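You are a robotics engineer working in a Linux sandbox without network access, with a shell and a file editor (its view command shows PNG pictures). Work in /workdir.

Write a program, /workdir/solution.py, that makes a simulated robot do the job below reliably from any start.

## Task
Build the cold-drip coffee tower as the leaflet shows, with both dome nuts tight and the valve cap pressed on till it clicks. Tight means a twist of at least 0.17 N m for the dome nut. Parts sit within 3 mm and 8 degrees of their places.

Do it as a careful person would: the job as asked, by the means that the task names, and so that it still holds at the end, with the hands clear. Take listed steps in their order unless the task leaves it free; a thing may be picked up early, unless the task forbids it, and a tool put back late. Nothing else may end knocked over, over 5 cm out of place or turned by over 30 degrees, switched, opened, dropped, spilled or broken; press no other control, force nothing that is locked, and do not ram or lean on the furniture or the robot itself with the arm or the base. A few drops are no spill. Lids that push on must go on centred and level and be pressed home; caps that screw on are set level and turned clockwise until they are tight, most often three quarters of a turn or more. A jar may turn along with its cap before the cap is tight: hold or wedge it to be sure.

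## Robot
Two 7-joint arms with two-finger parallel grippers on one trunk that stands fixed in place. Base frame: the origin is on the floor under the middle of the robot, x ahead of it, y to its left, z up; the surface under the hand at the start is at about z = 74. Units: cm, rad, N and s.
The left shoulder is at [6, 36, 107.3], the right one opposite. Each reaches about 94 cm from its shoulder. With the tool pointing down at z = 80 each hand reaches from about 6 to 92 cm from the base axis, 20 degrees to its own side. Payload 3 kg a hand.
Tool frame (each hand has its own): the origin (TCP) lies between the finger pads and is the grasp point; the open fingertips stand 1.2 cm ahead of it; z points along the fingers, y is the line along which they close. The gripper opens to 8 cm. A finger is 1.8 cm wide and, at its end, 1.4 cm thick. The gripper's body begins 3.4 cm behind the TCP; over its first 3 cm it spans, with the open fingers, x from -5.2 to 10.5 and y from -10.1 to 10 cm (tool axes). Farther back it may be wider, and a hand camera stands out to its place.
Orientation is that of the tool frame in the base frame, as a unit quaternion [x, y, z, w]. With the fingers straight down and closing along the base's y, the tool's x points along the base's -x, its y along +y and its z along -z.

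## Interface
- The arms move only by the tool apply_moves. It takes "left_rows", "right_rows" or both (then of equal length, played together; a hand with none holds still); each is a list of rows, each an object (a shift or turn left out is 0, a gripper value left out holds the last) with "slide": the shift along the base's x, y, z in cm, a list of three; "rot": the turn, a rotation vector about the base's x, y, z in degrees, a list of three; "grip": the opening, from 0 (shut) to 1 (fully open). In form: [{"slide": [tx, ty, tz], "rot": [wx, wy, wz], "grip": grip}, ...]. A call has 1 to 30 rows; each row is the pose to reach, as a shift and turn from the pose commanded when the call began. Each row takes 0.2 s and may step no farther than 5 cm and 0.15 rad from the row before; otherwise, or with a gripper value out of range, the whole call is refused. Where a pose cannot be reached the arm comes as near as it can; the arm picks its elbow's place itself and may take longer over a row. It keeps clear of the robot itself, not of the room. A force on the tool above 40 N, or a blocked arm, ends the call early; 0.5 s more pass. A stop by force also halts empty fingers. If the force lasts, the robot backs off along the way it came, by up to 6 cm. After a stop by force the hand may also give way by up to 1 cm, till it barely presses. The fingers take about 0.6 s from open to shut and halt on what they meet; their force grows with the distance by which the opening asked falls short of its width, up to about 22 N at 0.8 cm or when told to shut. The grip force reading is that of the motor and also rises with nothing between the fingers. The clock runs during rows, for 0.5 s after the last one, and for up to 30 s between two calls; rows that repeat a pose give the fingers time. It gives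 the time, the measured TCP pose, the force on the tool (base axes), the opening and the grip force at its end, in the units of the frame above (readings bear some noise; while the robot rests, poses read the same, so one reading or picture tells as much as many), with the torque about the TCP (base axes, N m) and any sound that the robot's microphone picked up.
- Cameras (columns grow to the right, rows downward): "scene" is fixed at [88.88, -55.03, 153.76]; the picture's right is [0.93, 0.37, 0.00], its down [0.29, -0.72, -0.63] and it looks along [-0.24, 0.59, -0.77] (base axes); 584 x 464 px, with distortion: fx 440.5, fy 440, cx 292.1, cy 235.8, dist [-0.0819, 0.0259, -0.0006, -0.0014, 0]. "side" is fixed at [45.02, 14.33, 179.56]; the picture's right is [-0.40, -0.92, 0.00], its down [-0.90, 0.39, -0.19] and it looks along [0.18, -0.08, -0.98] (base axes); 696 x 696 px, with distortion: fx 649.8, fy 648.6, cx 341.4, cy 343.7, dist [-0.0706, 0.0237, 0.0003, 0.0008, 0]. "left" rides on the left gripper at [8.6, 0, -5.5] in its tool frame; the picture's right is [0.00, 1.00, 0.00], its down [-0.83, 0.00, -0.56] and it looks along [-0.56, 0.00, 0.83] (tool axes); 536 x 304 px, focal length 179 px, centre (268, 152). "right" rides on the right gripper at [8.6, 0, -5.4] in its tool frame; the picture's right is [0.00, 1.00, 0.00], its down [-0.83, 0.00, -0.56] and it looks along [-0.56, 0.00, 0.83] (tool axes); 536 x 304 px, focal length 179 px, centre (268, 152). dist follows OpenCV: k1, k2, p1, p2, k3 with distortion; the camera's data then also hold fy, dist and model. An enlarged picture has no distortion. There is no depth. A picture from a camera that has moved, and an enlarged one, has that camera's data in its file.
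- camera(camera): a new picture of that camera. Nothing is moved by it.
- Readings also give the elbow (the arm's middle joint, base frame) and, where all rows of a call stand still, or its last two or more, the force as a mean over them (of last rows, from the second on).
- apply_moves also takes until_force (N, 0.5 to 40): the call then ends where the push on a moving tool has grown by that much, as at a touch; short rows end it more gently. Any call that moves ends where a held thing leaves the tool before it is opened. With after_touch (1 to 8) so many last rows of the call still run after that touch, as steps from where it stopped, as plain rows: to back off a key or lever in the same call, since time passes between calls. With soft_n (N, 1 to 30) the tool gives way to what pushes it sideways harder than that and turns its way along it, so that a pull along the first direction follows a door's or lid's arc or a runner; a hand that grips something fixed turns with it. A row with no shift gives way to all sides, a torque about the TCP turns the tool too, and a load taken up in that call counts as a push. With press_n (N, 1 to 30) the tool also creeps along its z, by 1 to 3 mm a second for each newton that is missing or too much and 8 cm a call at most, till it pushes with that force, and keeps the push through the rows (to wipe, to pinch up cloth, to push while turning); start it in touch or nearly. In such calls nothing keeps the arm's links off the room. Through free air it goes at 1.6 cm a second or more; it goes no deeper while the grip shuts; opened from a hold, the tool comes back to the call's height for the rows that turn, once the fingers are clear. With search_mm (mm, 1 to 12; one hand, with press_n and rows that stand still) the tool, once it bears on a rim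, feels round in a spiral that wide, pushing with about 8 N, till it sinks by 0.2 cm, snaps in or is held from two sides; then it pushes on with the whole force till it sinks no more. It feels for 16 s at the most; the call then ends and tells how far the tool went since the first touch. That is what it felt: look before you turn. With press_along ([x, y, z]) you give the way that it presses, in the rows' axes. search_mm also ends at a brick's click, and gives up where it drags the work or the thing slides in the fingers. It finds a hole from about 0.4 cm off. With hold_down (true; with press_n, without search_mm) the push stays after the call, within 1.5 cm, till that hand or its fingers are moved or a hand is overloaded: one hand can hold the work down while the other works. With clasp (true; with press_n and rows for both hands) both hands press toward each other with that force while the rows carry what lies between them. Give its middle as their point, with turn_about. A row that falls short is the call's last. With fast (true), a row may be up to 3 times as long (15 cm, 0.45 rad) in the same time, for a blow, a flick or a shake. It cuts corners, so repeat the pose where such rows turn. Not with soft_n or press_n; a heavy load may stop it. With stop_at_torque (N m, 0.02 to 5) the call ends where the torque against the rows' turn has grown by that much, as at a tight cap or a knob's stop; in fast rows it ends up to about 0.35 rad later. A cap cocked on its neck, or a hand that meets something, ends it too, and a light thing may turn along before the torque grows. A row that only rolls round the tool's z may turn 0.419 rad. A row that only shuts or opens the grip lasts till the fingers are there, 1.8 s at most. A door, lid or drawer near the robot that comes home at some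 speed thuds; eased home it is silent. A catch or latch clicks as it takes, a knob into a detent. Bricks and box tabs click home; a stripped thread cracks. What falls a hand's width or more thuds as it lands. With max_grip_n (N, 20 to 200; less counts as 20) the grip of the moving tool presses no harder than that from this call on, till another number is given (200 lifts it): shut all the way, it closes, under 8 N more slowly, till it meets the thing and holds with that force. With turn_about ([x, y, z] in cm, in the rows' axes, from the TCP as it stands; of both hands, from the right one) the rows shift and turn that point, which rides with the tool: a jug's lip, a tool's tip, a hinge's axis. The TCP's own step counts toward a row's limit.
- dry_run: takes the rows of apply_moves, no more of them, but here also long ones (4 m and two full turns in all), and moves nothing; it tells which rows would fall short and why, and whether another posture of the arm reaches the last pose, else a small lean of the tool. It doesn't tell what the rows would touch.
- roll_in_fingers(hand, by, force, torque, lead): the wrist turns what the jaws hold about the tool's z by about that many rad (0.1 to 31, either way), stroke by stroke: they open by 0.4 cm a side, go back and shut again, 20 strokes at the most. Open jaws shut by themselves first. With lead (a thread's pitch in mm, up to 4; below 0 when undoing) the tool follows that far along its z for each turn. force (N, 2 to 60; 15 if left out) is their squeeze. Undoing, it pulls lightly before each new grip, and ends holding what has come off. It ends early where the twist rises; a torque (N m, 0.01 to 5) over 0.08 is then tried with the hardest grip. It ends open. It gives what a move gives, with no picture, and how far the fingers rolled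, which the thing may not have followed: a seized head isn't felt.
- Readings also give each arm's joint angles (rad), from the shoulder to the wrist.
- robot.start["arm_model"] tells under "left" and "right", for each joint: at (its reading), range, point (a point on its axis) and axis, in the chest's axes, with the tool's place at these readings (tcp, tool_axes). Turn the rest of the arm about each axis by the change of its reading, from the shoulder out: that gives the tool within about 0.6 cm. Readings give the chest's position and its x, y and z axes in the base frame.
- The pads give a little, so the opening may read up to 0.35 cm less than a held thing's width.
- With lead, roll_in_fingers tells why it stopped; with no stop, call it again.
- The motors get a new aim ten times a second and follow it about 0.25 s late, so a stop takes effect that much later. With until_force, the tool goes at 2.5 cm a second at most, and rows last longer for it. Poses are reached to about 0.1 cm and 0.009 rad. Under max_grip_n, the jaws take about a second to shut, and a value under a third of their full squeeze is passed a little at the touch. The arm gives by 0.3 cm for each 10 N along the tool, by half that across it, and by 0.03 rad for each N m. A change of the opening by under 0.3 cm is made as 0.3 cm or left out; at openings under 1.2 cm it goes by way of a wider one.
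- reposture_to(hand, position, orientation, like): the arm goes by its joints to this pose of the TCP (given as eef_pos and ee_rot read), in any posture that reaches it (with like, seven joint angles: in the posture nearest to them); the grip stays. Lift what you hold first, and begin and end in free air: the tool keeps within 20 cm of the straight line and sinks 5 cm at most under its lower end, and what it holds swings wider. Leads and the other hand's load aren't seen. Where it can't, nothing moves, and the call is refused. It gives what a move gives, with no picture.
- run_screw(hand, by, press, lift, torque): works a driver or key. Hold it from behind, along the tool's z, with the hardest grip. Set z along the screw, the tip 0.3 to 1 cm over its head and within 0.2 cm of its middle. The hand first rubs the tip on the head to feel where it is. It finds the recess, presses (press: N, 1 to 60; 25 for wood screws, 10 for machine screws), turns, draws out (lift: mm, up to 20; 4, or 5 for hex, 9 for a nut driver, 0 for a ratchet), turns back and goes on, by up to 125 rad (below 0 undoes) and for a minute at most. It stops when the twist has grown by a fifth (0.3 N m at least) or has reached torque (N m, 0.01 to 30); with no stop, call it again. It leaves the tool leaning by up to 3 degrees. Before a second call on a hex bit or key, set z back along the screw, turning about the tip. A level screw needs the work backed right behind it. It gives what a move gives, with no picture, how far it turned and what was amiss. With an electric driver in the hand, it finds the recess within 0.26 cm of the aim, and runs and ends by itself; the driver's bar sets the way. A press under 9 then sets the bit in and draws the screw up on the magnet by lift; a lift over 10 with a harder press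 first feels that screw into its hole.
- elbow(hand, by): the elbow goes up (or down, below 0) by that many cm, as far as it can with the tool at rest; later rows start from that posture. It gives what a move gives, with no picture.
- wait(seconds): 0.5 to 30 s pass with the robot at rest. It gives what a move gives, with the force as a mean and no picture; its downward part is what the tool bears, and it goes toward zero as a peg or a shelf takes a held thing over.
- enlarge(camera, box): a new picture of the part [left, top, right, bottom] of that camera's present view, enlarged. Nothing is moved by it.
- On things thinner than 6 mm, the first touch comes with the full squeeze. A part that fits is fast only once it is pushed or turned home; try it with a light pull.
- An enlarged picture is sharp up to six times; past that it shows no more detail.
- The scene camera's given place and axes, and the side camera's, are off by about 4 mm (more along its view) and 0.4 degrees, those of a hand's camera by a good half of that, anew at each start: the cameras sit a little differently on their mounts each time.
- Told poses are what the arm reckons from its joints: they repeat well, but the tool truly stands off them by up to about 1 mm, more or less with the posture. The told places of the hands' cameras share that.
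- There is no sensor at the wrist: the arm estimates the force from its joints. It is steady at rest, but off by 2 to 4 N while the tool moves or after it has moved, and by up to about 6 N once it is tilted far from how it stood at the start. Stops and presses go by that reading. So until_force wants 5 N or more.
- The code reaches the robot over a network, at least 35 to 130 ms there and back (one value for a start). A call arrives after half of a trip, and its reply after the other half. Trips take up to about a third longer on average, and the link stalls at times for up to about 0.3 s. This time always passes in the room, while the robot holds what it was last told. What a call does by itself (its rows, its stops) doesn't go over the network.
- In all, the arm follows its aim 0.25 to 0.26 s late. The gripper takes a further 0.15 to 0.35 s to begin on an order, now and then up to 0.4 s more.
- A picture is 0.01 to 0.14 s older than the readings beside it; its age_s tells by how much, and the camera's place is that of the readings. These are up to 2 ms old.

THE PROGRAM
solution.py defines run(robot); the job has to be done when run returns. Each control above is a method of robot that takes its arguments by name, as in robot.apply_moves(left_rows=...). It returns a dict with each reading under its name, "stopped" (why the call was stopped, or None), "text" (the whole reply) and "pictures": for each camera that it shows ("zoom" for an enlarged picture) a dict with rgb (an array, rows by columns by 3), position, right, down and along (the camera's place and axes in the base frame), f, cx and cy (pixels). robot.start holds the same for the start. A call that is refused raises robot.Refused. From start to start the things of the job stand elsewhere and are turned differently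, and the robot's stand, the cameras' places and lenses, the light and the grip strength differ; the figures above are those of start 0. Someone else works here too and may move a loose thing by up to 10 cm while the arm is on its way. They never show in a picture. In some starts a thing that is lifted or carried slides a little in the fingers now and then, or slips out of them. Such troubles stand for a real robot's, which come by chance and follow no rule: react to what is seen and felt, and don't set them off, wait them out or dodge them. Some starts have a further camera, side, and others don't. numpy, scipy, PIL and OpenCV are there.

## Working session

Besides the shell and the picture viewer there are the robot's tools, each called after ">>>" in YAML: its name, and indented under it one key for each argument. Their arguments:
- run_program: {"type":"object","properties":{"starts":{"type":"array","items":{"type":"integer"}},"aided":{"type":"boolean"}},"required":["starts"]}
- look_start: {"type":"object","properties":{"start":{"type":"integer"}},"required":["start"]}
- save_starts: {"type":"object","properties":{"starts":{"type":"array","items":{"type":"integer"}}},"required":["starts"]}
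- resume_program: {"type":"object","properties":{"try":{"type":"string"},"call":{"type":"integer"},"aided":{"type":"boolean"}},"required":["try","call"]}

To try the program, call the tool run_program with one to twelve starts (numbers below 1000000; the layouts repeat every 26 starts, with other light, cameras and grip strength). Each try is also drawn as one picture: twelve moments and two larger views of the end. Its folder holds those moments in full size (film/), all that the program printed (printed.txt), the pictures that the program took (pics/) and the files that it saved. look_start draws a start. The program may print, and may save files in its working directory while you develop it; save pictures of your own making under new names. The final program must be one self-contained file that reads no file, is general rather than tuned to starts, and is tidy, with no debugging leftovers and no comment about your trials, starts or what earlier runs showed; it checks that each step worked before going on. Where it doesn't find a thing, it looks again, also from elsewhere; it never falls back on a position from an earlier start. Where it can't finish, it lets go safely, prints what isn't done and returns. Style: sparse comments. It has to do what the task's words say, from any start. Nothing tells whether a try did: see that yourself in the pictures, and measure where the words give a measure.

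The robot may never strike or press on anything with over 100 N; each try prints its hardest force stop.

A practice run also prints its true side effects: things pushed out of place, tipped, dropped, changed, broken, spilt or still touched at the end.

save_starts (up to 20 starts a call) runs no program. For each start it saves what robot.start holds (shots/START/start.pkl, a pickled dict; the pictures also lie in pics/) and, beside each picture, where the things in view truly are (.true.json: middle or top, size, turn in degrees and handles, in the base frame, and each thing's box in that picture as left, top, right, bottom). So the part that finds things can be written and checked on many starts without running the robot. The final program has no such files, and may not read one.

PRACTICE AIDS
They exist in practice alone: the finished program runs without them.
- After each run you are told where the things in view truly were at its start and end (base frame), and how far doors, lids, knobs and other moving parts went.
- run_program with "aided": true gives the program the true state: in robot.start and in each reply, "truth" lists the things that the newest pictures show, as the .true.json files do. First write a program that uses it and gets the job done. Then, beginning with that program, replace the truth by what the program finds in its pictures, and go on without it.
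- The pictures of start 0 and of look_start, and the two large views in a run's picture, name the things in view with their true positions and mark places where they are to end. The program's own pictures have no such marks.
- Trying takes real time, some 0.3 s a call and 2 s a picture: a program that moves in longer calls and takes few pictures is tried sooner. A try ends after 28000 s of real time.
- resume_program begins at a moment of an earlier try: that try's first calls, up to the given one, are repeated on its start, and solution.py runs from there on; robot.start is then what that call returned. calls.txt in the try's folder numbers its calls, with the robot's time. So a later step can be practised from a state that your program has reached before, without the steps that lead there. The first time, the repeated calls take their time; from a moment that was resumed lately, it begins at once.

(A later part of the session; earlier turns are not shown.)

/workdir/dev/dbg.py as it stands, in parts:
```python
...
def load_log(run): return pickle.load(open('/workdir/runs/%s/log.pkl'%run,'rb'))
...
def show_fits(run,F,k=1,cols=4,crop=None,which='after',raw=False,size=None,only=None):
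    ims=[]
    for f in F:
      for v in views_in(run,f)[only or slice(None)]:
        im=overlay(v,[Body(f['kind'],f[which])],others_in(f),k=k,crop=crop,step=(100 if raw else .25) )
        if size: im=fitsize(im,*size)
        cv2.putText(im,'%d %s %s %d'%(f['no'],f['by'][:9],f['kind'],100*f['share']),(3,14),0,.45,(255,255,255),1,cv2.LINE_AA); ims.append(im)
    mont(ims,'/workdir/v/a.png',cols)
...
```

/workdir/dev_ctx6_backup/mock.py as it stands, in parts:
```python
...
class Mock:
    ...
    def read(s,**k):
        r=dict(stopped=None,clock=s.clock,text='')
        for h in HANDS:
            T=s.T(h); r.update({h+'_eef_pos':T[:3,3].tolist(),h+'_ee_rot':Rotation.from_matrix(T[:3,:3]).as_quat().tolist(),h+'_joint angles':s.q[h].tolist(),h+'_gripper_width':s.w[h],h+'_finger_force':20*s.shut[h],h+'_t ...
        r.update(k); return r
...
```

```bash
cd /workdir && sed -n '786,812p' runs/025_start65/calls.txt | cut -c1-260; ls runs/025_start65/pics | awk -F_ '$1>=776 && $1<=890' | tr '\n' ' ' | cut -c1-1500; cat dev/hooks.py | head -150
```

```text
786 1141.3 s apply_moves
787 1142.6 s apply_moves
788 1144.2 s apply_moves
789 1144.2 s enlarge
790 1147.7 s apply_moves
791 1150.2 s apply_moves
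792 1150.3 s enlarge
793 1151.3 s apply_moves
794 1151.3 s enlarge
795 1153.9 s apply_moves
796 1154.8 s apply_moves
797 1155.7 s apply_moves
798 1157.5 s apply_moves
799 1158.7 s apply_moves
800 1160.7 s apply_moves
801 1163.7 s apply_moves
802 1165.9 s apply_moves
803 1168.9 s apply_moves
804 1172.8 s apply_moves
805 1172.9 s enlarge
806 1172.9 s enlarge
807 1173.9 s apply_moves
808 1174.7 s apply_moves
809 1175.4 s apply_moves
810 1178.9 s apply_moves
811 1180.4 s apply_moves
812 1181.8 s apply_moves
776_zoom.json 776_zoom.png 777_zoom.json 777_zoom.png 778_zoom.json 778_zoom.png 787_zoom.json 787_zoom.png 788_zoom.json 788_zoom.png 798_zoom.json 798_zoom.png 799_zoom.json 799_zoom.png 803_zoom.json 803_zoom.png 804_zoom.json 804_zoom.png 809_zoom.json 809_zoom.png 810_zoom.json 810_zoom.png 815_zoom.json 815_zoom.png 816_zoom.json 816_zoom.png 830_zoom.json 830_zoom.png 840_zoom.json 840_zoom.png 843_zoom.json 843_zoom.png 845_zoom.json 845_zoom.png 856_zoom.json 856_zoom.png 857_zoom.json 857_zoom.png 864_zoom.json 864_zoom.png 865_zoom.json 865_zoom.png 874_left.json 874_left.png 875_zoom.json 875_zoom.png 876_zoom.json 876_zoom.png 877_zoom.json 877_zoom.png 878_zoom.json 878_zoom.png 879_right.json 879_right.png 880_zoom.json 880_zoom.png 881_zoom.json 881_zoom.png 882_zoom.json 882_zoom.png 883_zoom.json 883_zoom.png 885_left.json 885_left.png 886_zoom.json 886_zoom.png 887_zoom.json 887_zoom.png 888_zoom.json 888_zoom.png 889_zoom.json 889_zoom.png 890_right.json 890_right.png 


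# ======================= development hooks
import pickle as _pk, time as _tm, sys as _sys, traceback as _tb
np.set_printoptions(precision=2, suppress=True, linewidth=200)
_L = dict(calls=0, rig=None, fits=[], truth={}, t0=_tm.time(), quiet=0, states=[])
_NAMES={'tower base':'base','coffee flask':'flask','flask funnel':'funnel','tower shelf':'shelf','brew glass':'glass','filter disc':'filter','drip sieve':'sieve','dome nut':'nut','water tank':'tank','valve needle':'needle','tank lid':'lid','valve cap':'cap'}
class _Stop(BaseException): pass
def _log(*a):
    r = _L['rig']; print('[%d %.0fs]' % (_L['calls'], r.now.get('clock', 0) if r else 0), *a)
def _wrap(owner, name):
    def deco(f):
        old = globals()[name] if owner is None else getattr(owner, name)
        new = lambda *a, **k: f(old, *a, **k)
        globals().__setitem__(name, new) if owner is None else setattr(owner, name, new)
    return deco
def _err(body, view=None):
    T = [t for t in (getattr(view, 'truth', None) or []) if _NAMES.get(t['name'], t['name']) == body.kind]
    if not T: return ''
    t = min(T, key=lambda t: np.linalg.norm(body.centre - t['centre']))
    if np.linalg.norm(body.centre - t['centre']) > 6: return ''
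    return 'ERR %s tilt %.1f/%d' % (body.centre - t['centre'], angle(body.T[:3, 2], Z), t['tilt']) + ('' if body.kind in ROUND else ' yaw %.1f' % ((yaw_of(body.T) - t['yaw'] + 45) % 90 - 45))
@_wrap(Rig, 'call')
def _(old, self, name, **k):
    _L['rig'] = self; _L['calls'] += 1
    r = old(self, name, **k)
    if 'pictures' in r and r['pictures']:
        for p in r['pictures'].values(): p['no'] = _L['calls']; p['truth'] = r.get('truth')
    extra = [l[:160] for l in r.get('text', '').split('\n') if not l.startswith(('left_', 'right_', 'chest', 'clock', 'left joints', 'right joints', 'stops so far'))]
    if name in ('apply_moves', 'reposture_to') and extra and not (len(extra) == 1 and 'asked' in extra[0]): _log('  ', name, extra)
    if name in ('apply_moves', 'reposture_to') and 'b' in _L:
        for h in HANDS:
            if h + '_rows' in k or k.get('hand') == h:
                c, rad = self.arms[h].balls(self.joints(h)[None]); G = [(float(Scene([b]).clearance(c, rad)[0]), b.kind) for b in _L['b'].bodies()]
                if G and min(G)[0] < -0.2: _log('    ARM', h, min(G), Scene([]).clearance(c, rad))
    return r
@_wrap(Rig, 'view')
def _(old, self, hand, picture):
    v = old(self, hand, picture); v.no, v.truth, v.mount, v.hand = picture.get('no'), picture.get('truth'), self.mounts[hand], hand
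    return v
@_wrap(None, 'hand_body')
def _(old, *a):
    b = old(*a); b.args = a; return b
@_wrap(None, 'fit')
def _(old, body, views, others, motions, reach=.25):
    bodies = [body]; before = [body.T.copy()]; s = old(body, views, others, motions, reach)
    if 0 < len(views) <= 2 and not _L['quiet'] and all(v.no for v in views):
        v = views[0]; _L['last'] = s
        _L['fits'].append(dict(no=v.no, views=[(v.no, v.mount, [b.args for b in v.screens], v.hand) for v in views], kind=bodies[0].kind, before=before[0], after=bodies[0].T.copy(), share=s, others=[(b.kind, b.T) for b in others], motions=motions, reach=reach, by=_sys._getframe(2).f_code.co_name, truth=v.truth))
        by = _L['fits'][-1]['by']
        if by == 'track_base': _said(by, body, before[0], views, s)
    return s
def _said(by, b, T, views, s):
    _log('    %s %s v%d share %.2f moved %s turn %s' % (by, b.kind, len(views), s, b.centre - b.at(T).centre, np.degrees(difference(T, b.T)[1])), _err(b, views[0]))
@_wrap(None, 'best_fit')
def _(old, body, guesses, views, others, motions, reach):
    T, n = body.T.copy(), len(_L['fits']); s = old(body, guesses, views, others, motions, reach); by = _sys._getframe(2).f_code.co_name
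    F = _L['fits'][n:]; _L['shares'] = [int(100 * f['share']) for f in F]
    _L['fits'][n:] = [dict(f, by=by) for f in F if np.allclose(f['after'], body.T)][:1]
    if by != 'track_held': _said(by, body, T, views, s)
    else: _L.setdefault('held', []).append((_L['shares'][:1], int(100 * s), len(guesses)))
    return s
@_wrap(None, 'refit')
def _(old, body, views, others, rough=1.):
    c = body.centre; m = old(body, views, others, rough)
    if len(views) <= 2: _log('    refit %s v%d merit %.2f share %.2f moved %s' % (body.kind, len(views), m, _L.get('last', 0), body.centre - c), _err(body, views[0]))
    elif _sys._getframe(2).f_code.co_name == 'recheck': _log('    recheck %s merit %.2f moved %s' % (body.kind, m, body.centre - c))
    return m
@_wrap(Survey, 'search')
def _(old, self, kind, *a, **k):
    _L['quiet'] += 1; F = old(self, kind, *a, **k); _L['quiet'] -= 1
    _log('    search', kind, 'fallen' * (len(a) > 1), [(round(float(b.worth), 2), b.centre.round(1).tolist(), int(angle(b.T[:3, 2], Z))) for b in F[:2]]); return F
@_wrap(None, 'calibrate')
def _(old, base, views, others):
    m, q = old(base, views, others); _log('calibrated n', len(views), 'q %.2f' % q, m[:3, 3], np.degrees(rotvec(m[:3, :3])), base.centre); return m, q
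@_wrap(World, 'track_held')
def _(old, self, hand, views):
    part, h0 = self.held[hand]; _L['held'] = []
    try: old(self, hand, views)
    finally:
        h = self.held[hand][1]; R = self.rig.tool(hand)[:3, :3]; a, b = inverse(h0), inverse(h); p = inverse(h0) @ pose(h0[:3, 3])
        _log('    held %s shares %s slid(tool) %s swung %s w %.2f' % (part.kind, _L['held'], carry(b, h0[:3, 3]), np.degrees(difference(a, b)[1]), self.rig.width(hand)), 'v%d' % len(views), _err(part, views[0]))
@_wrap(Rig, 'feel')
def _(old, self, hand, T, force, step=.3):
    s = old(self, hand, T, force, step); _log('    feel %g met %s left %s F %s' % (force, s, self.tool(hand)[:3, 3] - T[:3, 3], self.now[hand + '_wrist_force'])); return s
@_wrap(Builder, 'seat_of')
def _(old, self, step, end):
    T = old(self, step, end)
    if _INJECT and _sys._getframe(2).f_code.co_name == 'aim':
        _L[step] = _L.get(step, 0) + 1
        if _L[step] == 2: T = shifted(T, spin(Z, 77 * step) @ X * _INJECT)
    return T
@_wrap(Rig, 'feel_round')
def _(old, self, hand):
    T = self.tool(hand); old(self, hand); _log('    round moved', difference(T, self.tool(hand))[0], 'F', self.now[hand + '_wrist_force'])
@_wrap(Builder, 'pick')
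def _(old, self, part, way):
    _log('  pick', part.kind, part.centre, 'tilt %d' % angle(part.T[:3, 2], Z), way.hand, 'cost %.1f lean %d/%d hold %s' % (way.cost, angle((part.T @ way.hold)[:3, 2], -Z), angle((way.end @ way.hold)[:3, 2], -Z), way.hold[:3, 3]), 'to', way.end[:3, 3]); return old(self, part, way)
@_wrap(Builder, 'prospects')
def _(old, self):
    r = old(self); _log('awkward', [(p.kind, round(float(c), 1)) for p, g, c in r if c > 6]); return r
def _dump(self):
    body = lambda b: (b.kind, b.T)
    _L['states'].append(dict(call=_L['calls'], tower=list(map(body, self.tower)), loose=list(map(body, self.loose)), fixtures=list(map(body, self.fixtures)), missing=[b.kind for b in self.missing], area=self.area.tolist(), mounts=dict(self.rig.mounts), clutter=self.clutter, start={k: _L['start'][k] for k in ('arm_model', 'chest position', 'chest axes')}))
@_wrap(Builder, 'do_step')
def _(old, self, step):
    _log('STEP', step, STEPS[step][0], 'real %.0f' % (_tm.time() - _L['t0'])); _dump(self)
    if step >= _STOP_AT: raise _Stop('stop')
    return old(self, step)
@_wrap(Builder, 'free_turn')
def _(old, *a):
    r = old(*a); _log('    free turn', a[-1], r); return r
@_wrap(Rig, 'play')
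def _(old, self, paths, opening=None, **o):
    T0 = self.tool(next(iter(paths))); r = old(self, paths, opening, **o)
    if _sys._getframe(2).f_code.co_name == 'sweep' and opening is None:
        h = next(iter(paths)); n = self.now
        _log('    stroke', r, '%d of %d' % (np.degrees(np.linalg.norm(difference(T0, self.tool(h))[1])), np.degrees(np.linalg.norm(difference(T0, paths[h][-1])[1]))), 'z %.2f w %.2f' % (n[h + '_eef_pos'][2], self.width(h)), 'F', n[h + '_wrist_force'], 'Tz', n[h + '_torque'][2], 'helper F', n[other(h) + '_wrist_force'], 'Tz', n[other(h) + '_torque'][2])
    return r
@_wrap(Trouble, '__init__')
def _(old, self, *a):
    old(self, *a); _log('TROUBLE', a, '>'.join(f.name for f in _tb.extract_stack()[-14:] if f.name not in ('_', '<lambda>')))
@_wrap(Builder, 'carry_on')
def _(old, self, n):
    _L['troubles'] = _L.get('troubles', -1) + 1
    if _L['troubles'] > _MAX_TROUBLES: raise _Stop('too many troubles')
    try: return old(self, n)
    except Trouble: raise
    except Exception: _log('BUG', _tb.format_exc()[-900:]); raise
@_wrap(Builder, '__init__')
def _(old, self, robot):
    if _STATE:
        import base64, zlib
        S = _pk.loads(zlib.decompress(base64.b64decode(_STATE))); _L['calls'] = S['call']
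        for k, v in S['start'].items(): robot.start.setdefault(k, v)
        robot.start.update(robot.wait(seconds=.5)); _L['calls'] += 1
    _L['start'] = robot.start; old(self, robot); _L['b'] = self
    if _STATE:
        self.tower, self.loose, self.fixtures = ([Body(k, np.array(T)) for k, T in S[n]] for n in ('tower', 'loose', 'fixtures'))
        self.missing, self.rig.mounts, self.area = [Body(k) for k in S['missing']], {h: np.array(m) for h, m in S['mounts'].items()}, np.float32(S['area'])
        self.clutter = np.frombuffer(S['clutter'][0], np.uint8).reshape(S['clutter'][1]).astype(np.float32) / 20
        real = self.survey; self.survey = lambda *a, **k: setattr(self, 'survey', real)
@_wrap(None, 'run')
def _(old, robot):
    try: old(robot)
    except BaseException: print(_tb.format_exc()[-1500:])
    finally:
        _pk.dump(dict(fits=_L['fits'], states=_L['states']), open('log.pkl', 'wb'))
        print(' ' * 3000)
        _log('END tower', len(_L['b'].tower) - 1, 'real %.0f' % (_tm.time() - _L['t0']))
```

```bash
cd /workdir && cat dev/lib.py dev/dbg.py | head -150; cat dev/p6_plan.py
```

```text
import glob
for _f in sorted(glob.glob('/workdir/dev/p[0-9]_*.py'))+['/workdir/dev/dbg.py']: exec(compile(open(_f).read(),_f,'exec'))
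np.set_printoptions(precision=2,suppress=True,linewidth=170)
import glob,pickle,json,sys,os,time
sys.path.insert(0,'/workdir/dev')
from mont import mont
def load_data(s):
    f=[g for g in glob.glob(f'/workdir/runs/*_start{s}/data.pkl') if int(os.path.basename(os.path.dirname(g))[:3]) in (8,16,17)][0]
    return pickle.load(open(f,'rb'))
NAMES={'tower base':'base','coffee flask':'flask','flask funnel':'funnel','tower shelf':'shelf','brew glass':'glass','filter disc':'filter','drip sieve':'sieve','dome nut':'nut','water tank':'tank','valve needle':'needle','tank lid':'lid'}
def truth(s):
    o={}
    for f in sorted(glob.glob(f'/workdir/shots/{s}/pics/*.true.json')):
        d=json.load(open(f))['things']
        for t in d: o[(t['name'],tuple(t['centre']))]=t
    return list(o.values())
def true_body(t):
    b=Body(NAMES.get(t['name'],t['name'])); b.T=pose(np.array(t['centre'])-Z*b.height/2,spin(Z,t['yaw'])); b.tilt=t['tilt']; return b
def loadpic(f):
    c=json.load(open(f[:-4]+'.json')); c['rgb']=cv2.imread(f)[...,::-1].copy(); return c
def rgb_of(view):
    g,r,b=np.moveaxis(view.image/LEVELS,2,0); return np.clip(np.exp(np.dstack([g+b/2,g,g+r/2]))-16,0,255).astype(np.uint8)
def overlay(view,bodies,others=(),k=2,img=None,step=0.25,crop=None):
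    im=rgb_of(view) if img is None else img
    im=cv2.resize((255*(im/255.)**.75).astype(np.uint8),None,fx=k,fy=k,interpolation=cv2.INTER_CUBIC)
    al=[]
    for b in bodies:
        P,uv,n,tone,o=view.edges(b,[x for x in list(others)+list(bodies) if x is not b],step); al.append(uv)
        for p,oo in zip((uv+.5)*k-.5,o): cv2.circle(im,(int(p[0]*16),int(p[1]*16)),14,(0,255,0) if oo else (255,255,0),-1,cv2.LINE_AA,4)
    if crop is not None and len(np.vstack(al)):
        a=np.vstack(al); lo=np.maximum((a.min(0)-crop)*k,0).astype(int); hi=((a.max(0)+crop)*k).astype(int); im=im[lo[1]:hi[1],lo[0]:hi[0]]
    return np.ascontiguousarray(im)
def fitsize(im,w,h):
    s=min(w/im.shape[1],h/im.shape[0]); return cv2.resize(im,None,fx=s,fy=s,interpolation=cv2.INTER_AREA if s<1 else cv2.INTER_CUBIC)
def cal_of(s,D=None,verbose=False,use=range(6)):
    D=D or load_data(s); M={}
    tb=[true_body(t) for t in D['start']['truth'] if t['name']=='tower base'][0]
    for h in HANDS:
        vs=[View(p) for p in D['log'] if p['hand']==h and p['tag'] in ['cal%d'%k for k in use]]
        vs+=survey_views(D,{h:np.eye(4) for h in HANDS})[HANDS.index(h)::2]
        b=tb.at(shifted(tb.T,[.3,-.2,0])); M[h],q=calibrate(b,vs,[])
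        if verbose:
            res=[]
            for v in vs:
                v.T=v.told@M[h]; c=b.at(b.T.copy()); fit(c,[v],[],motions_at(c.centre,[Z],[X*.3,Y*.3]),.1); res.append(np.linalg.norm(c.centre-b.centre))
            print(s,h[0],'err',b.centre-tb.centre,round(yaw_of(b.T)-yaw_of(tb.T),1),'q %.2f'%q,M[h][:3,3],np.degrees(rotvec(M[h][:3,:3])),np.array(res))
    return M
def survey_views(D,M):
    out=[]
    for k in range(3):
        for h in HANDS:
            wide=[p for p in D['log'] if p['hand']==h and p['tag']=='wide%d'%k][0]
            tiles=[p for p in D['log'] if p['hand']==h and p['tag']=='survey%d'%k]
            out.append(View(mosaic(wide,tiles),M[h]))
    return out
def views_of(s):
    MM=pickle.load(open('/workdir/dev/mounts.pkl','rb')); D=load_data(s); return survey_views(D,MM[s]),D
def truth_now(s,D):
    o={}
    for t in truth(s): o[(t['name'],tuple(np.round(np.array(t['centre'])/3)))]=t
    for t in D['start']['truth']:
        if not any(np.linalg.norm(np.array(t['centre'])-u['centre'])<1.5 and u['name']==t['name'] for u in o.values()): o[(t['name'],len(o))]=t
    return list(o.values())
def ortho(V,z=74.5,res=.25,box=(30,104,-70,62)):
    xs=np.arange(box[1],box[0],-res); ys=np.arange(box[3],box[2],-res); g=np.dstack([*np.meshgrid(xs,ys,indexing='ij'),np.full((len(xs),len(ys)),z)])
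    best=np.full(g.shape[:2],1e9); out=np.zeros(g.shape,np.uint8)
    for v in V:
        uv=v.project(g); d=np.where(v.shows(uv),np.linalg.norm(g-v.eye,axis=2),1e9); m=d<best; best[m]=d[m]; out[m]=sample(rgb_of(v),uv)[m]
    return out
def world_of(s):
    K=[Body(k,T) for k,T in pickle.load(open('/workdir/dev/found%d.pkl'%s,'rb'))]
    r=[b for b in K if b.kind=='full rack'][0]; K.remove(r); K.append(Body('rack',r.T))
    K+=[Body(k,r.T@pose((x,0,z))) for k,x,z in RACKED]
    return K
def describe(t,part):
    P=part.T@t.hold; Q=t.end@t.hold
    return '%s c%.1f lean %d/%d'%(t.hand[0],t.cost,angle(P[:3,2],-Z),angle(Q[:3,2],-Z))
def load_log(run): return pickle.load(open('/workdir/runs/%s/log.pkl'%run,'rb'))
def view_of(run,f,k=0):
    no,mount,screens,hand=f['views'][k]
    v=View(loadpic(zoom_file(run,no)),mount,[hand_body(*a) for a in screens]); v.no=no; v.hand=hand
    if k: v.slack=motions_at(v.eye,shifts=[.15*X,.15*Y,.03*Z])
    return v
def views_in(run,f): return [view_of(f.get('run',run),f,k) for k in range(len(f['views']))]
def others_in(f): return [Body(a,T) for a,T in f['others']]
def show_fits(run,F,k=1,cols=4,crop=None,which='after',raw=False,size=None,only=None):
    ims=[]
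    for f in F:
      for v in views_in(run,f)[only or slice(None)]:
        im=overlay(v,[Body(f['kind'],f[which])],others_in(f),k=k,crop=crop,step=(100 if raw else .25) )
        if size: im=fitsize(im,*size)
        cv2.putText(im,'%d %s %s %d'%(f['no'],f['by'][:9],f['kind'],100*f['share']),(3,14),0,.45,(255,255,255),1,cv2.LINE_AA); ims.append(im)
    mont(ims,'/workdir/v/a.png',cols)
def best_fits(L):
    o={}
    for f in L['fits']:
        key=(f['no'],f['kind'],f['by'],tuple(np.round(f['after'][:2,3]/4)) if f['by']=='track' else 0)
        if key not in o or f['by']=='refit' or (f['by']=='track_held' and f['share']>o[key]['share']+.08): o[key]=f
    return list(o.values())
@cache
def zoom_files(run):
    nos=[int(l.split()[0]) for l in open('/workdir/runs/%s/calls.txt'%run) if 'enlarge' in l]
    fs=sorted(glob.glob('/workdir/runs/%s/pics/*_zoom.png'%run),key=lambda f:int(os.path.basename(f).split('_')[0]))
    return dict(zip(nos[::-1],fs[::-1]))
def zoom_file(run,no): return zoom_files(run)[no]
def true_of(truth,body):
    T=[t for t in truth or [] if NAMES.get(t['name'],t['name'])==body.kind]
    t=min(T,key=lambda t:np.linalg.norm(body.centre-t['centre'])) if T else None
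    return t if t and np.linalg.norm(body.centre-t['centre'])<6 else None
def run_survey(run):
    """raw panoramas and calibration zooms by hand"""
    files=sorted(glob.glob('/workdir/runs/%s/pics/*.png'%run),key=lambda f:int(os.path.basename(f).split('_')[0]))
    files=[f for f in files if not os.path.basename(f).startswith('000')][2:]
    wide={h:[] for h in HANDS}
    for k in range(8):
        P=[loadpic(f) for f in files[5*k:5*k+5]]; wide[HANDS[k%2]].append(View(mosaic(P[0],P[1:])))
    return wide,dict(left=[View(loadpic(f)) for f in files[40:47]],right=[View(loadpic(f)) for f in files[47:54]])
def builder_of(run,step,n=0):
    S=[s for s in load_log(run)['states'] if len(s['tower'])-1==step][n]
    B=Builder.__new__(Builder); B.rig=Rig.__new__(Rig); B.rig.arms={h:Arm(S['start'],h) for h in HANDS}
    B.tower,B.loose,B.fixtures=([Body(k,T) for k,T in S[x]] for x in ('tower','loose','fixtures')); B.clutter=S['clutter']; B.held={}; B.missing=S['missing']; B.area=np.float32(S['area']); B.tried=[]
    return B
def ideal(s,step):
    D=load_data(s); K=world_of(s)
    B=Builder.__new__(Builder); B.rig=Rig.__new__(Rig); B.rig.arms={h:Arm(D['start'],h) for h in HANDS}; B.clutter=np.load('/workdir/v/clutter%d.npy'%s); B.held={}
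    B.tower=[K[0]]; B.tower+=[B.place_of(k) for k in range(step)]; B.fixtures=[b for b in K[1:] if b.kind not in GRIPS]; B.loose=[b for b in K if b.kind in GRIPS]
    for k in range(step): B.loose.remove([b for b in B.loose if b.kind==STEPS[k][0]][0])
    return B
def why(B,part,h,n=6):
    H=holds_of(part.kind)[0].reshape(-1,4,4); T=part.T@H; a=B.rig.arms[h]; g=GRIPS[part.kind]; balls=hand_balls(g.width+g.gap)
    q=a.posture(T); e=a.ease(T,q); ok=np.flatnonzero((e>0)&(Scene([]).clearance(carry(T,balls[:,:3]),balls[:,3])>.2)); print(h,'reachable',len(ok))
    O=B.bodies(part); G=np.array([np.minimum(Scene([o]).clearance(carry(T[ok],balls[:,:3]),balls[:,3]+0)+9*0,Scene([o]).clearance(*a.balls(q[ok]))) for o in O])
    for k in np.argsort(-G.min(0))[:n]: print('  lean %d pitch %d gap %.1f %s ease %.2f'%(angle(T[ok[k],:3,2],-Z),angle(H[ok[k],:3,2],-Z),G[:,k].min(),O[G[:,k].argmin()].kind,e[ok[k]]),T[ok[k],:3,0])
def panoramas(run,first,mounts,screens=None):
    """the eight panoramas taken after that call: left ones, then right ones"""
    files=sorted(glob.glob('/workdir/runs/%s/pics/*.png'%run),key=lambda f:int(os.path.basename(f).split('_')[0]))
    cams=[int(l.split()[0]) for l in open('/workdir/runs/%s/calls.txt'%run) if 'camera' in l and int(l.split()[0])>first][:8]
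    out={h:[] for h in HANDS}
    for k,c in enumerate(cams):
        i=files.index(zoom_file(run,c+1)); P=[loadpic(f) for f in files[i-1:i+4]]; h=HANDS[k%2]
        sc=[hand_body(*a) for a in screens[4*(k%2)+k//2]] if screens else ()
        out[h].append(View(mosaic(P[0],P[1:]),mounts[h],sc))
    return out['left']+out['right']
def drop_groups(runs=None):
    for run in runs or sorted(os.path.basename(r) for r in glob.glob('/workdir/runs/023_*')):
        M=load_log(run)['states'][0]['mounts']
        for n,g in enumerate(pickle.load(open('/workdir/runs/%s/drops.pkl'%run,'rb'))):
            yield run,n,g,(lambda run=run,g=g,M=M:panoramas(run,g['first'],M,g['screens']))
def before_of(run):
    S=load_log(run)['states'][0]


# ---------------------------------------------------------------- planning

BACK_OFF, LIFT = 6.0, 4.5
# How the fingers may be pitched on a part: the usual ways, more of them, and all the rest.
PITCHES = ((0, 10, 20), range(30, 121, 15), (15, 25, 35, 40, 50, 55, 67, 82, 112, 127, 135, 142, 150, 165, 180))


def backed(T, by):
    return T @ pose(-by * Z)


def retreat(part):
    """How far the open fingers go back to be clear of a part."""
    return BACK_OFF if part.height > 2 else 3.3


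def densely(start, poses, step, turn=0.13, eased=False):
    """Poses in small steps along straight legs."""
    path = []
    for T in poses:
        shift, rotation = difference(start, T)
        count = int((1.5 if eased else 1) * max(np.linalg.norm(shift) / step, np.linalg.norm(rotation) / turn)) + 1
        share = np.arange(1, count + 1) / count
        path += list(between(start, T, share ** 2 * (3 - 2 * share) if eased else share))
        start = T


def good_holds(kind):
    """Tool poses on a part, each with its cost and its tier."""
    grip, long = GRIPS[kind], Body(kind).height > 5
    for tier, pitches in enumerate(PITCHES):
        for (rank, height), offset, pitch in product(enumerate(grip.heights), grip.offsets, pitches):
            backs = (0, 0.45, 0.8) + (1.0,) * ('post' in kind) if pitch >= 30 and long else (0,)
            for back, way in product(backs, (1, -1) if pitch % 180 else (1,)):
                T = backed(pose((offset, 0, height), spin(Y, way * pitch) @ DOWN), back)
                for turn in (0, 5, 10) if tier == 2 and kind in ROUND else (0,):
                    yield pose(R=spin(Z, turn)) @ T, 0.4 * rank + back + abs(offset) / 3, tier


def makeshift_holds(kind):
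    """Holds that only serve to right a part: aslant on a shelf, or wherever the pads get a purchase."""
    grip, body = GRIPS[kind], Body(kind)
    if kind == 'shelf':
        for offset, (skew, height), way, pitch in product(grip.offsets, ((12, 1.3), (22, 0.8)), (1, -1), (0, 20, -20)):
            yield pose((offset, 0, height), spin(X, way * skew) @ spin(Y, pitch) @ DOWN), 2 + abs(offset) / 3, 3
    else:
        rim = min(body.solids, key=lambda solid: abs(2 * solid.a - grip.width))
        line = np.outer(np.arange(rim.z0, rim.z1, 0.05), Z)
        heights = np.arange(rim.z0 - 0.7, rim.z1 + 0.3, 0.3 if body.height < 5 else 0.9)
        for height, pitch, back in product(heights, range(-165, 181, 15), (0, 0.4, 0.8)):
            T = backed(pose(height * Z, spin(Y, pitch) @ DOWN), back)
            gripped = 0.05 * np.sum(np.abs(carry(inverse(T), line)).max(1) < 0.9)
            if abs(pitch) >= 30 and gripped > 0.42:
                yield backed(T, 0.4 * ('post' in kind)), 0.6 / gripped + back + abs(height - body.height / 2) / 8, 3


@cache
def holds_of(kind):
    """Tool poses in a part's frame, by way of holding it and by turn round it; and each way's cost and tier."""
    body, palm = Body(kind, np.eye(4)), np.array([ball for ball in hand_balls(GRIPS[kind].width) if ball[2] < -4])
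    turns = pose(R=spin(Z, np.arange(0, 360, 15 if kind in ROUND else 180 if kind == 'shelf' else 90)))
    ways = [(turns @ T, cost, tier) for T, cost, tier in [*good_holds(kind), *makeshift_holds(kind)]
            if np.min(body.distance(carry(T, palm[:, :3])) - palm[:, 3]) > 0.3]
    return tuple(map(np.array, zip(*ways)))


class Site:
    """A part where it lies or is to go, with what each hold on it costs there."""

    def __init__(self, arms, part, scene, rise=LIFT, back=BACK_OFF):
        self.arms, self.part, self.scene, self.room = arms, part, scene, (rise, back)
        self.rated = {hand: np.full((2,) + holds_of(part.kind)[0].shape[:2], np.nan) for hand in HANDS}

    def rate(self, hand, ways, scene):
        holds, grip = holds_of(self.part.kind)[0][ways], GRIPS[self.part.kind]
        cost, q = self.arms[hand].rate((self.part.T @ holds).reshape(-1, 4, 4), scene, grip.width + grip.gap, *self.room)
        return np.reshape([cost, q[:, 6]], (2,) + holds.shape[:2])

    def ratings(self, hand, ways):
        """The costs, and the wrist's roll, for these ways of holding and all turns."""
        idle, new = self.arms[other(hand)], ways[np.isnan(self.rated[hand][0, ways, 0])]
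        for some in np.array_split(new, len(new) // 100 + 1) if len(new) else ():
            scene = Scene(self.scene.bodies, idle.all_balls(idle.home_joints, 8.0), self.scene.clutter)
            self.rated[hand][:, some] = self.rate(hand, some, scene)
        return self.rated[hand][:, ways]


def side_holds(arm, post, scene):
    """The best ways to take a post from the side: cost, the tool's pose on the post, and joints."""
    holds = np.array([pose(height * Z, spin(Z, turn) @ spin(Y, pitch) @ DOWN) for height, turn, pitch
                      in product((3.5, 5), range(0, 360, 90), (90, -90, 75, -75, 60, -60))])
    costs, q = arm.rate(post.T @ holds, scene, 3.2, 0.5, BACK_OFF, sight=False)
    costs = (costs - 5) / 3 + np.maximum(np.abs(q - arm.home_joints)[:, :6].max(1) - 1.2, 0)
    return [(costs[k], holds[k], q[k]) for k in np.argsort(costs)[:6] if np.isfinite(costs[k])]


class NutSite(Site):
    """A nut's seat, where one hand turns in strokes while the other steadies a post: if it can, the nut's own."""

    def __init__(self, posts, *site):
        super().__init__(*site)
        self.posts, self.steady = posts, {}

    def rate(self, hand, ways, scene):
        helper, best = self.arms[other(hand)], np.full_like(self.rated[hand][:, ways], np.inf)
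        for post, extra in zip(self.posts, (1, 5)):
            for effort, hold, q in side_holds(helper, post, self.scene) if best[0].min() > extra + 1 else ():
                cost, roll = super().rate(hand, ways, Scene(scene.bodies, helper.all_balls(q, 3.2)))
                linked = np.isfinite(cost) & np.isfinite(np.roll(cost, 1, 1)) & (np.abs(roll - np.roll(roll, 1, 1)) < 1)
                back, forth = (np.cumprod([np.roll(linked, way * n + min(way, 0), 1) for n in range(24)], 0).sum(0)
                               for way in (1, -1))
                cost += extra + effort + 14 / np.maximum(back + forth, 1) - np.minimum(back, forth).clip(0, 2) / 2
                cost[back + forth < 3] = np.inf
                for k in np.flatnonzero(cost.min(1) < best[0].min(1)):
                    best[:, k], self.steady[hand, ways[k]] = (cost[k], roll[k]), (post, hold)
        return np.array([best[0], np.nan_to_num(best[1], posinf=0)])


@dataclass
class Transfer:
    """A way to carry a part: the tool's pose on the part, and the part's pose at the end."""
    cost: float
    hand: str
    number: int
    hold: np.ndarray
    end: np.ndarray


def transfers(source, goal, enough=(6, 9, 0)):
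    """The ways to bring a part from one site to another, best first. Holds are tried tier by tier,
    till the cost is low enough."""
    (holds, own, tiers), found = holds_of(source.part.kind), []
    for tier, good in enumerate(enough):
        for hand in HANDS:
            ways = np.flatnonzero(tiers == tier)
            ways = ways[np.isfinite(source.ratings(hand, ways)[0]).any(1)]
            (pick, roll), (place, last_roll) = source.ratings(hand, ways), goal.ratings(hand, ways)
            roll = np.abs(roll[:, :, None] - last_roll[:, None])
            # The resting hand's camera best sees a tall part swing in jaws that close toward it.
            place += (goal.part.height > 8) * (1 - np.abs((goal.part.T @ holds[ways])[..., 1, 1]))
            cost = own[ways, None, None] + pick[:, :, None] + place[:, None] + roll / 6 + (roll > 2.7)
            for k in np.argsort(cost.min((1, 2)))[:4]:
                i, j = np.unravel_index(cost[k].argmin(), cost[k].shape)
                first, last = holds[ways[k], [i, j]]
                found.append(Transfer(cost[k, i, j], hand, ways[k], first, goal.part.T @ last @ inverse(first)))
        found = sorted((way for way in found if np.isfinite(way.cost)), key=lambda way: way.cost)
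        if price(found) < good:
            break
    return found


def price(ways):
    return ways[0].cost if ways else np.inf


def vantages(arm, point, distance, scene, count):
    """Tool poses from which the camera looks at a point from different sides."""
    R = np.array([spin(Z, yaw) @ spin(Y, pitch) @ DOWN for pitch in (0, 15, -15, -30) for yaw in range(0, 360, 15)])
    T = pose(point - R @ (CAMERA_AT + distance * CAMERA_AXIS), R)
    cost, q = arm.rate(T, scene, 8.0, 0.0, 0.0, least=2.0)
    rolls = q[cost < 4, 6]
    if not len(rolls):
        return []
    return [T[np.argmin(cost + 3 * np.abs(q[:, 6] - roll))] for roll in np.linspace(*np.quantile(rolls, (0.1, 0.9)), count)]
```

```bash
cd /workdir && export OMP_NUM_THREADS=1 OPENBLAS_NUM_THREADS=1 && cat > /tmp/a.py <<'E'
exec(open('/workdir/dev/lib.py').read())
run='025_start65'
L=load_log(run)
F=[f for f in L['fits'] if 788<=f['no']<=887 and f['by']!='track_base']
print([(f['no'],f['kind'],f['by']) for f in F])
show_fits(run,F[:12],k=1,cols=4,size=(420,330))
E
python3 /tmp/a.py | cut -c1-1000; ls runs/025_start65/film | head -20
```

```text
[(789, 'nut', 'track_held'), (792, 'nut', 'track_held'), (792, 'upper post', 'track'), (794, 'nut', 'track_held'), (794, 'nut', 'track_held'), (794, 'upper post', 'track'), (805, 'nut', 'track_held'), (813, 'nut', 'refit'), (813, 'nut', 'refit'), (871, 'nut', 'refit'), (871, 'nut', 'refit'), (882, 'nut', 'track_held'), (886, 'upper post', 'track')]
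00_0s.png
01_69s.png
02_110s.png
03_181s.png
04_255s.png
05_352s.png
06_490s.png
07_702s.png
08_965s.png
09_1134s.png
10_1328s.png
11_1543s.png
```

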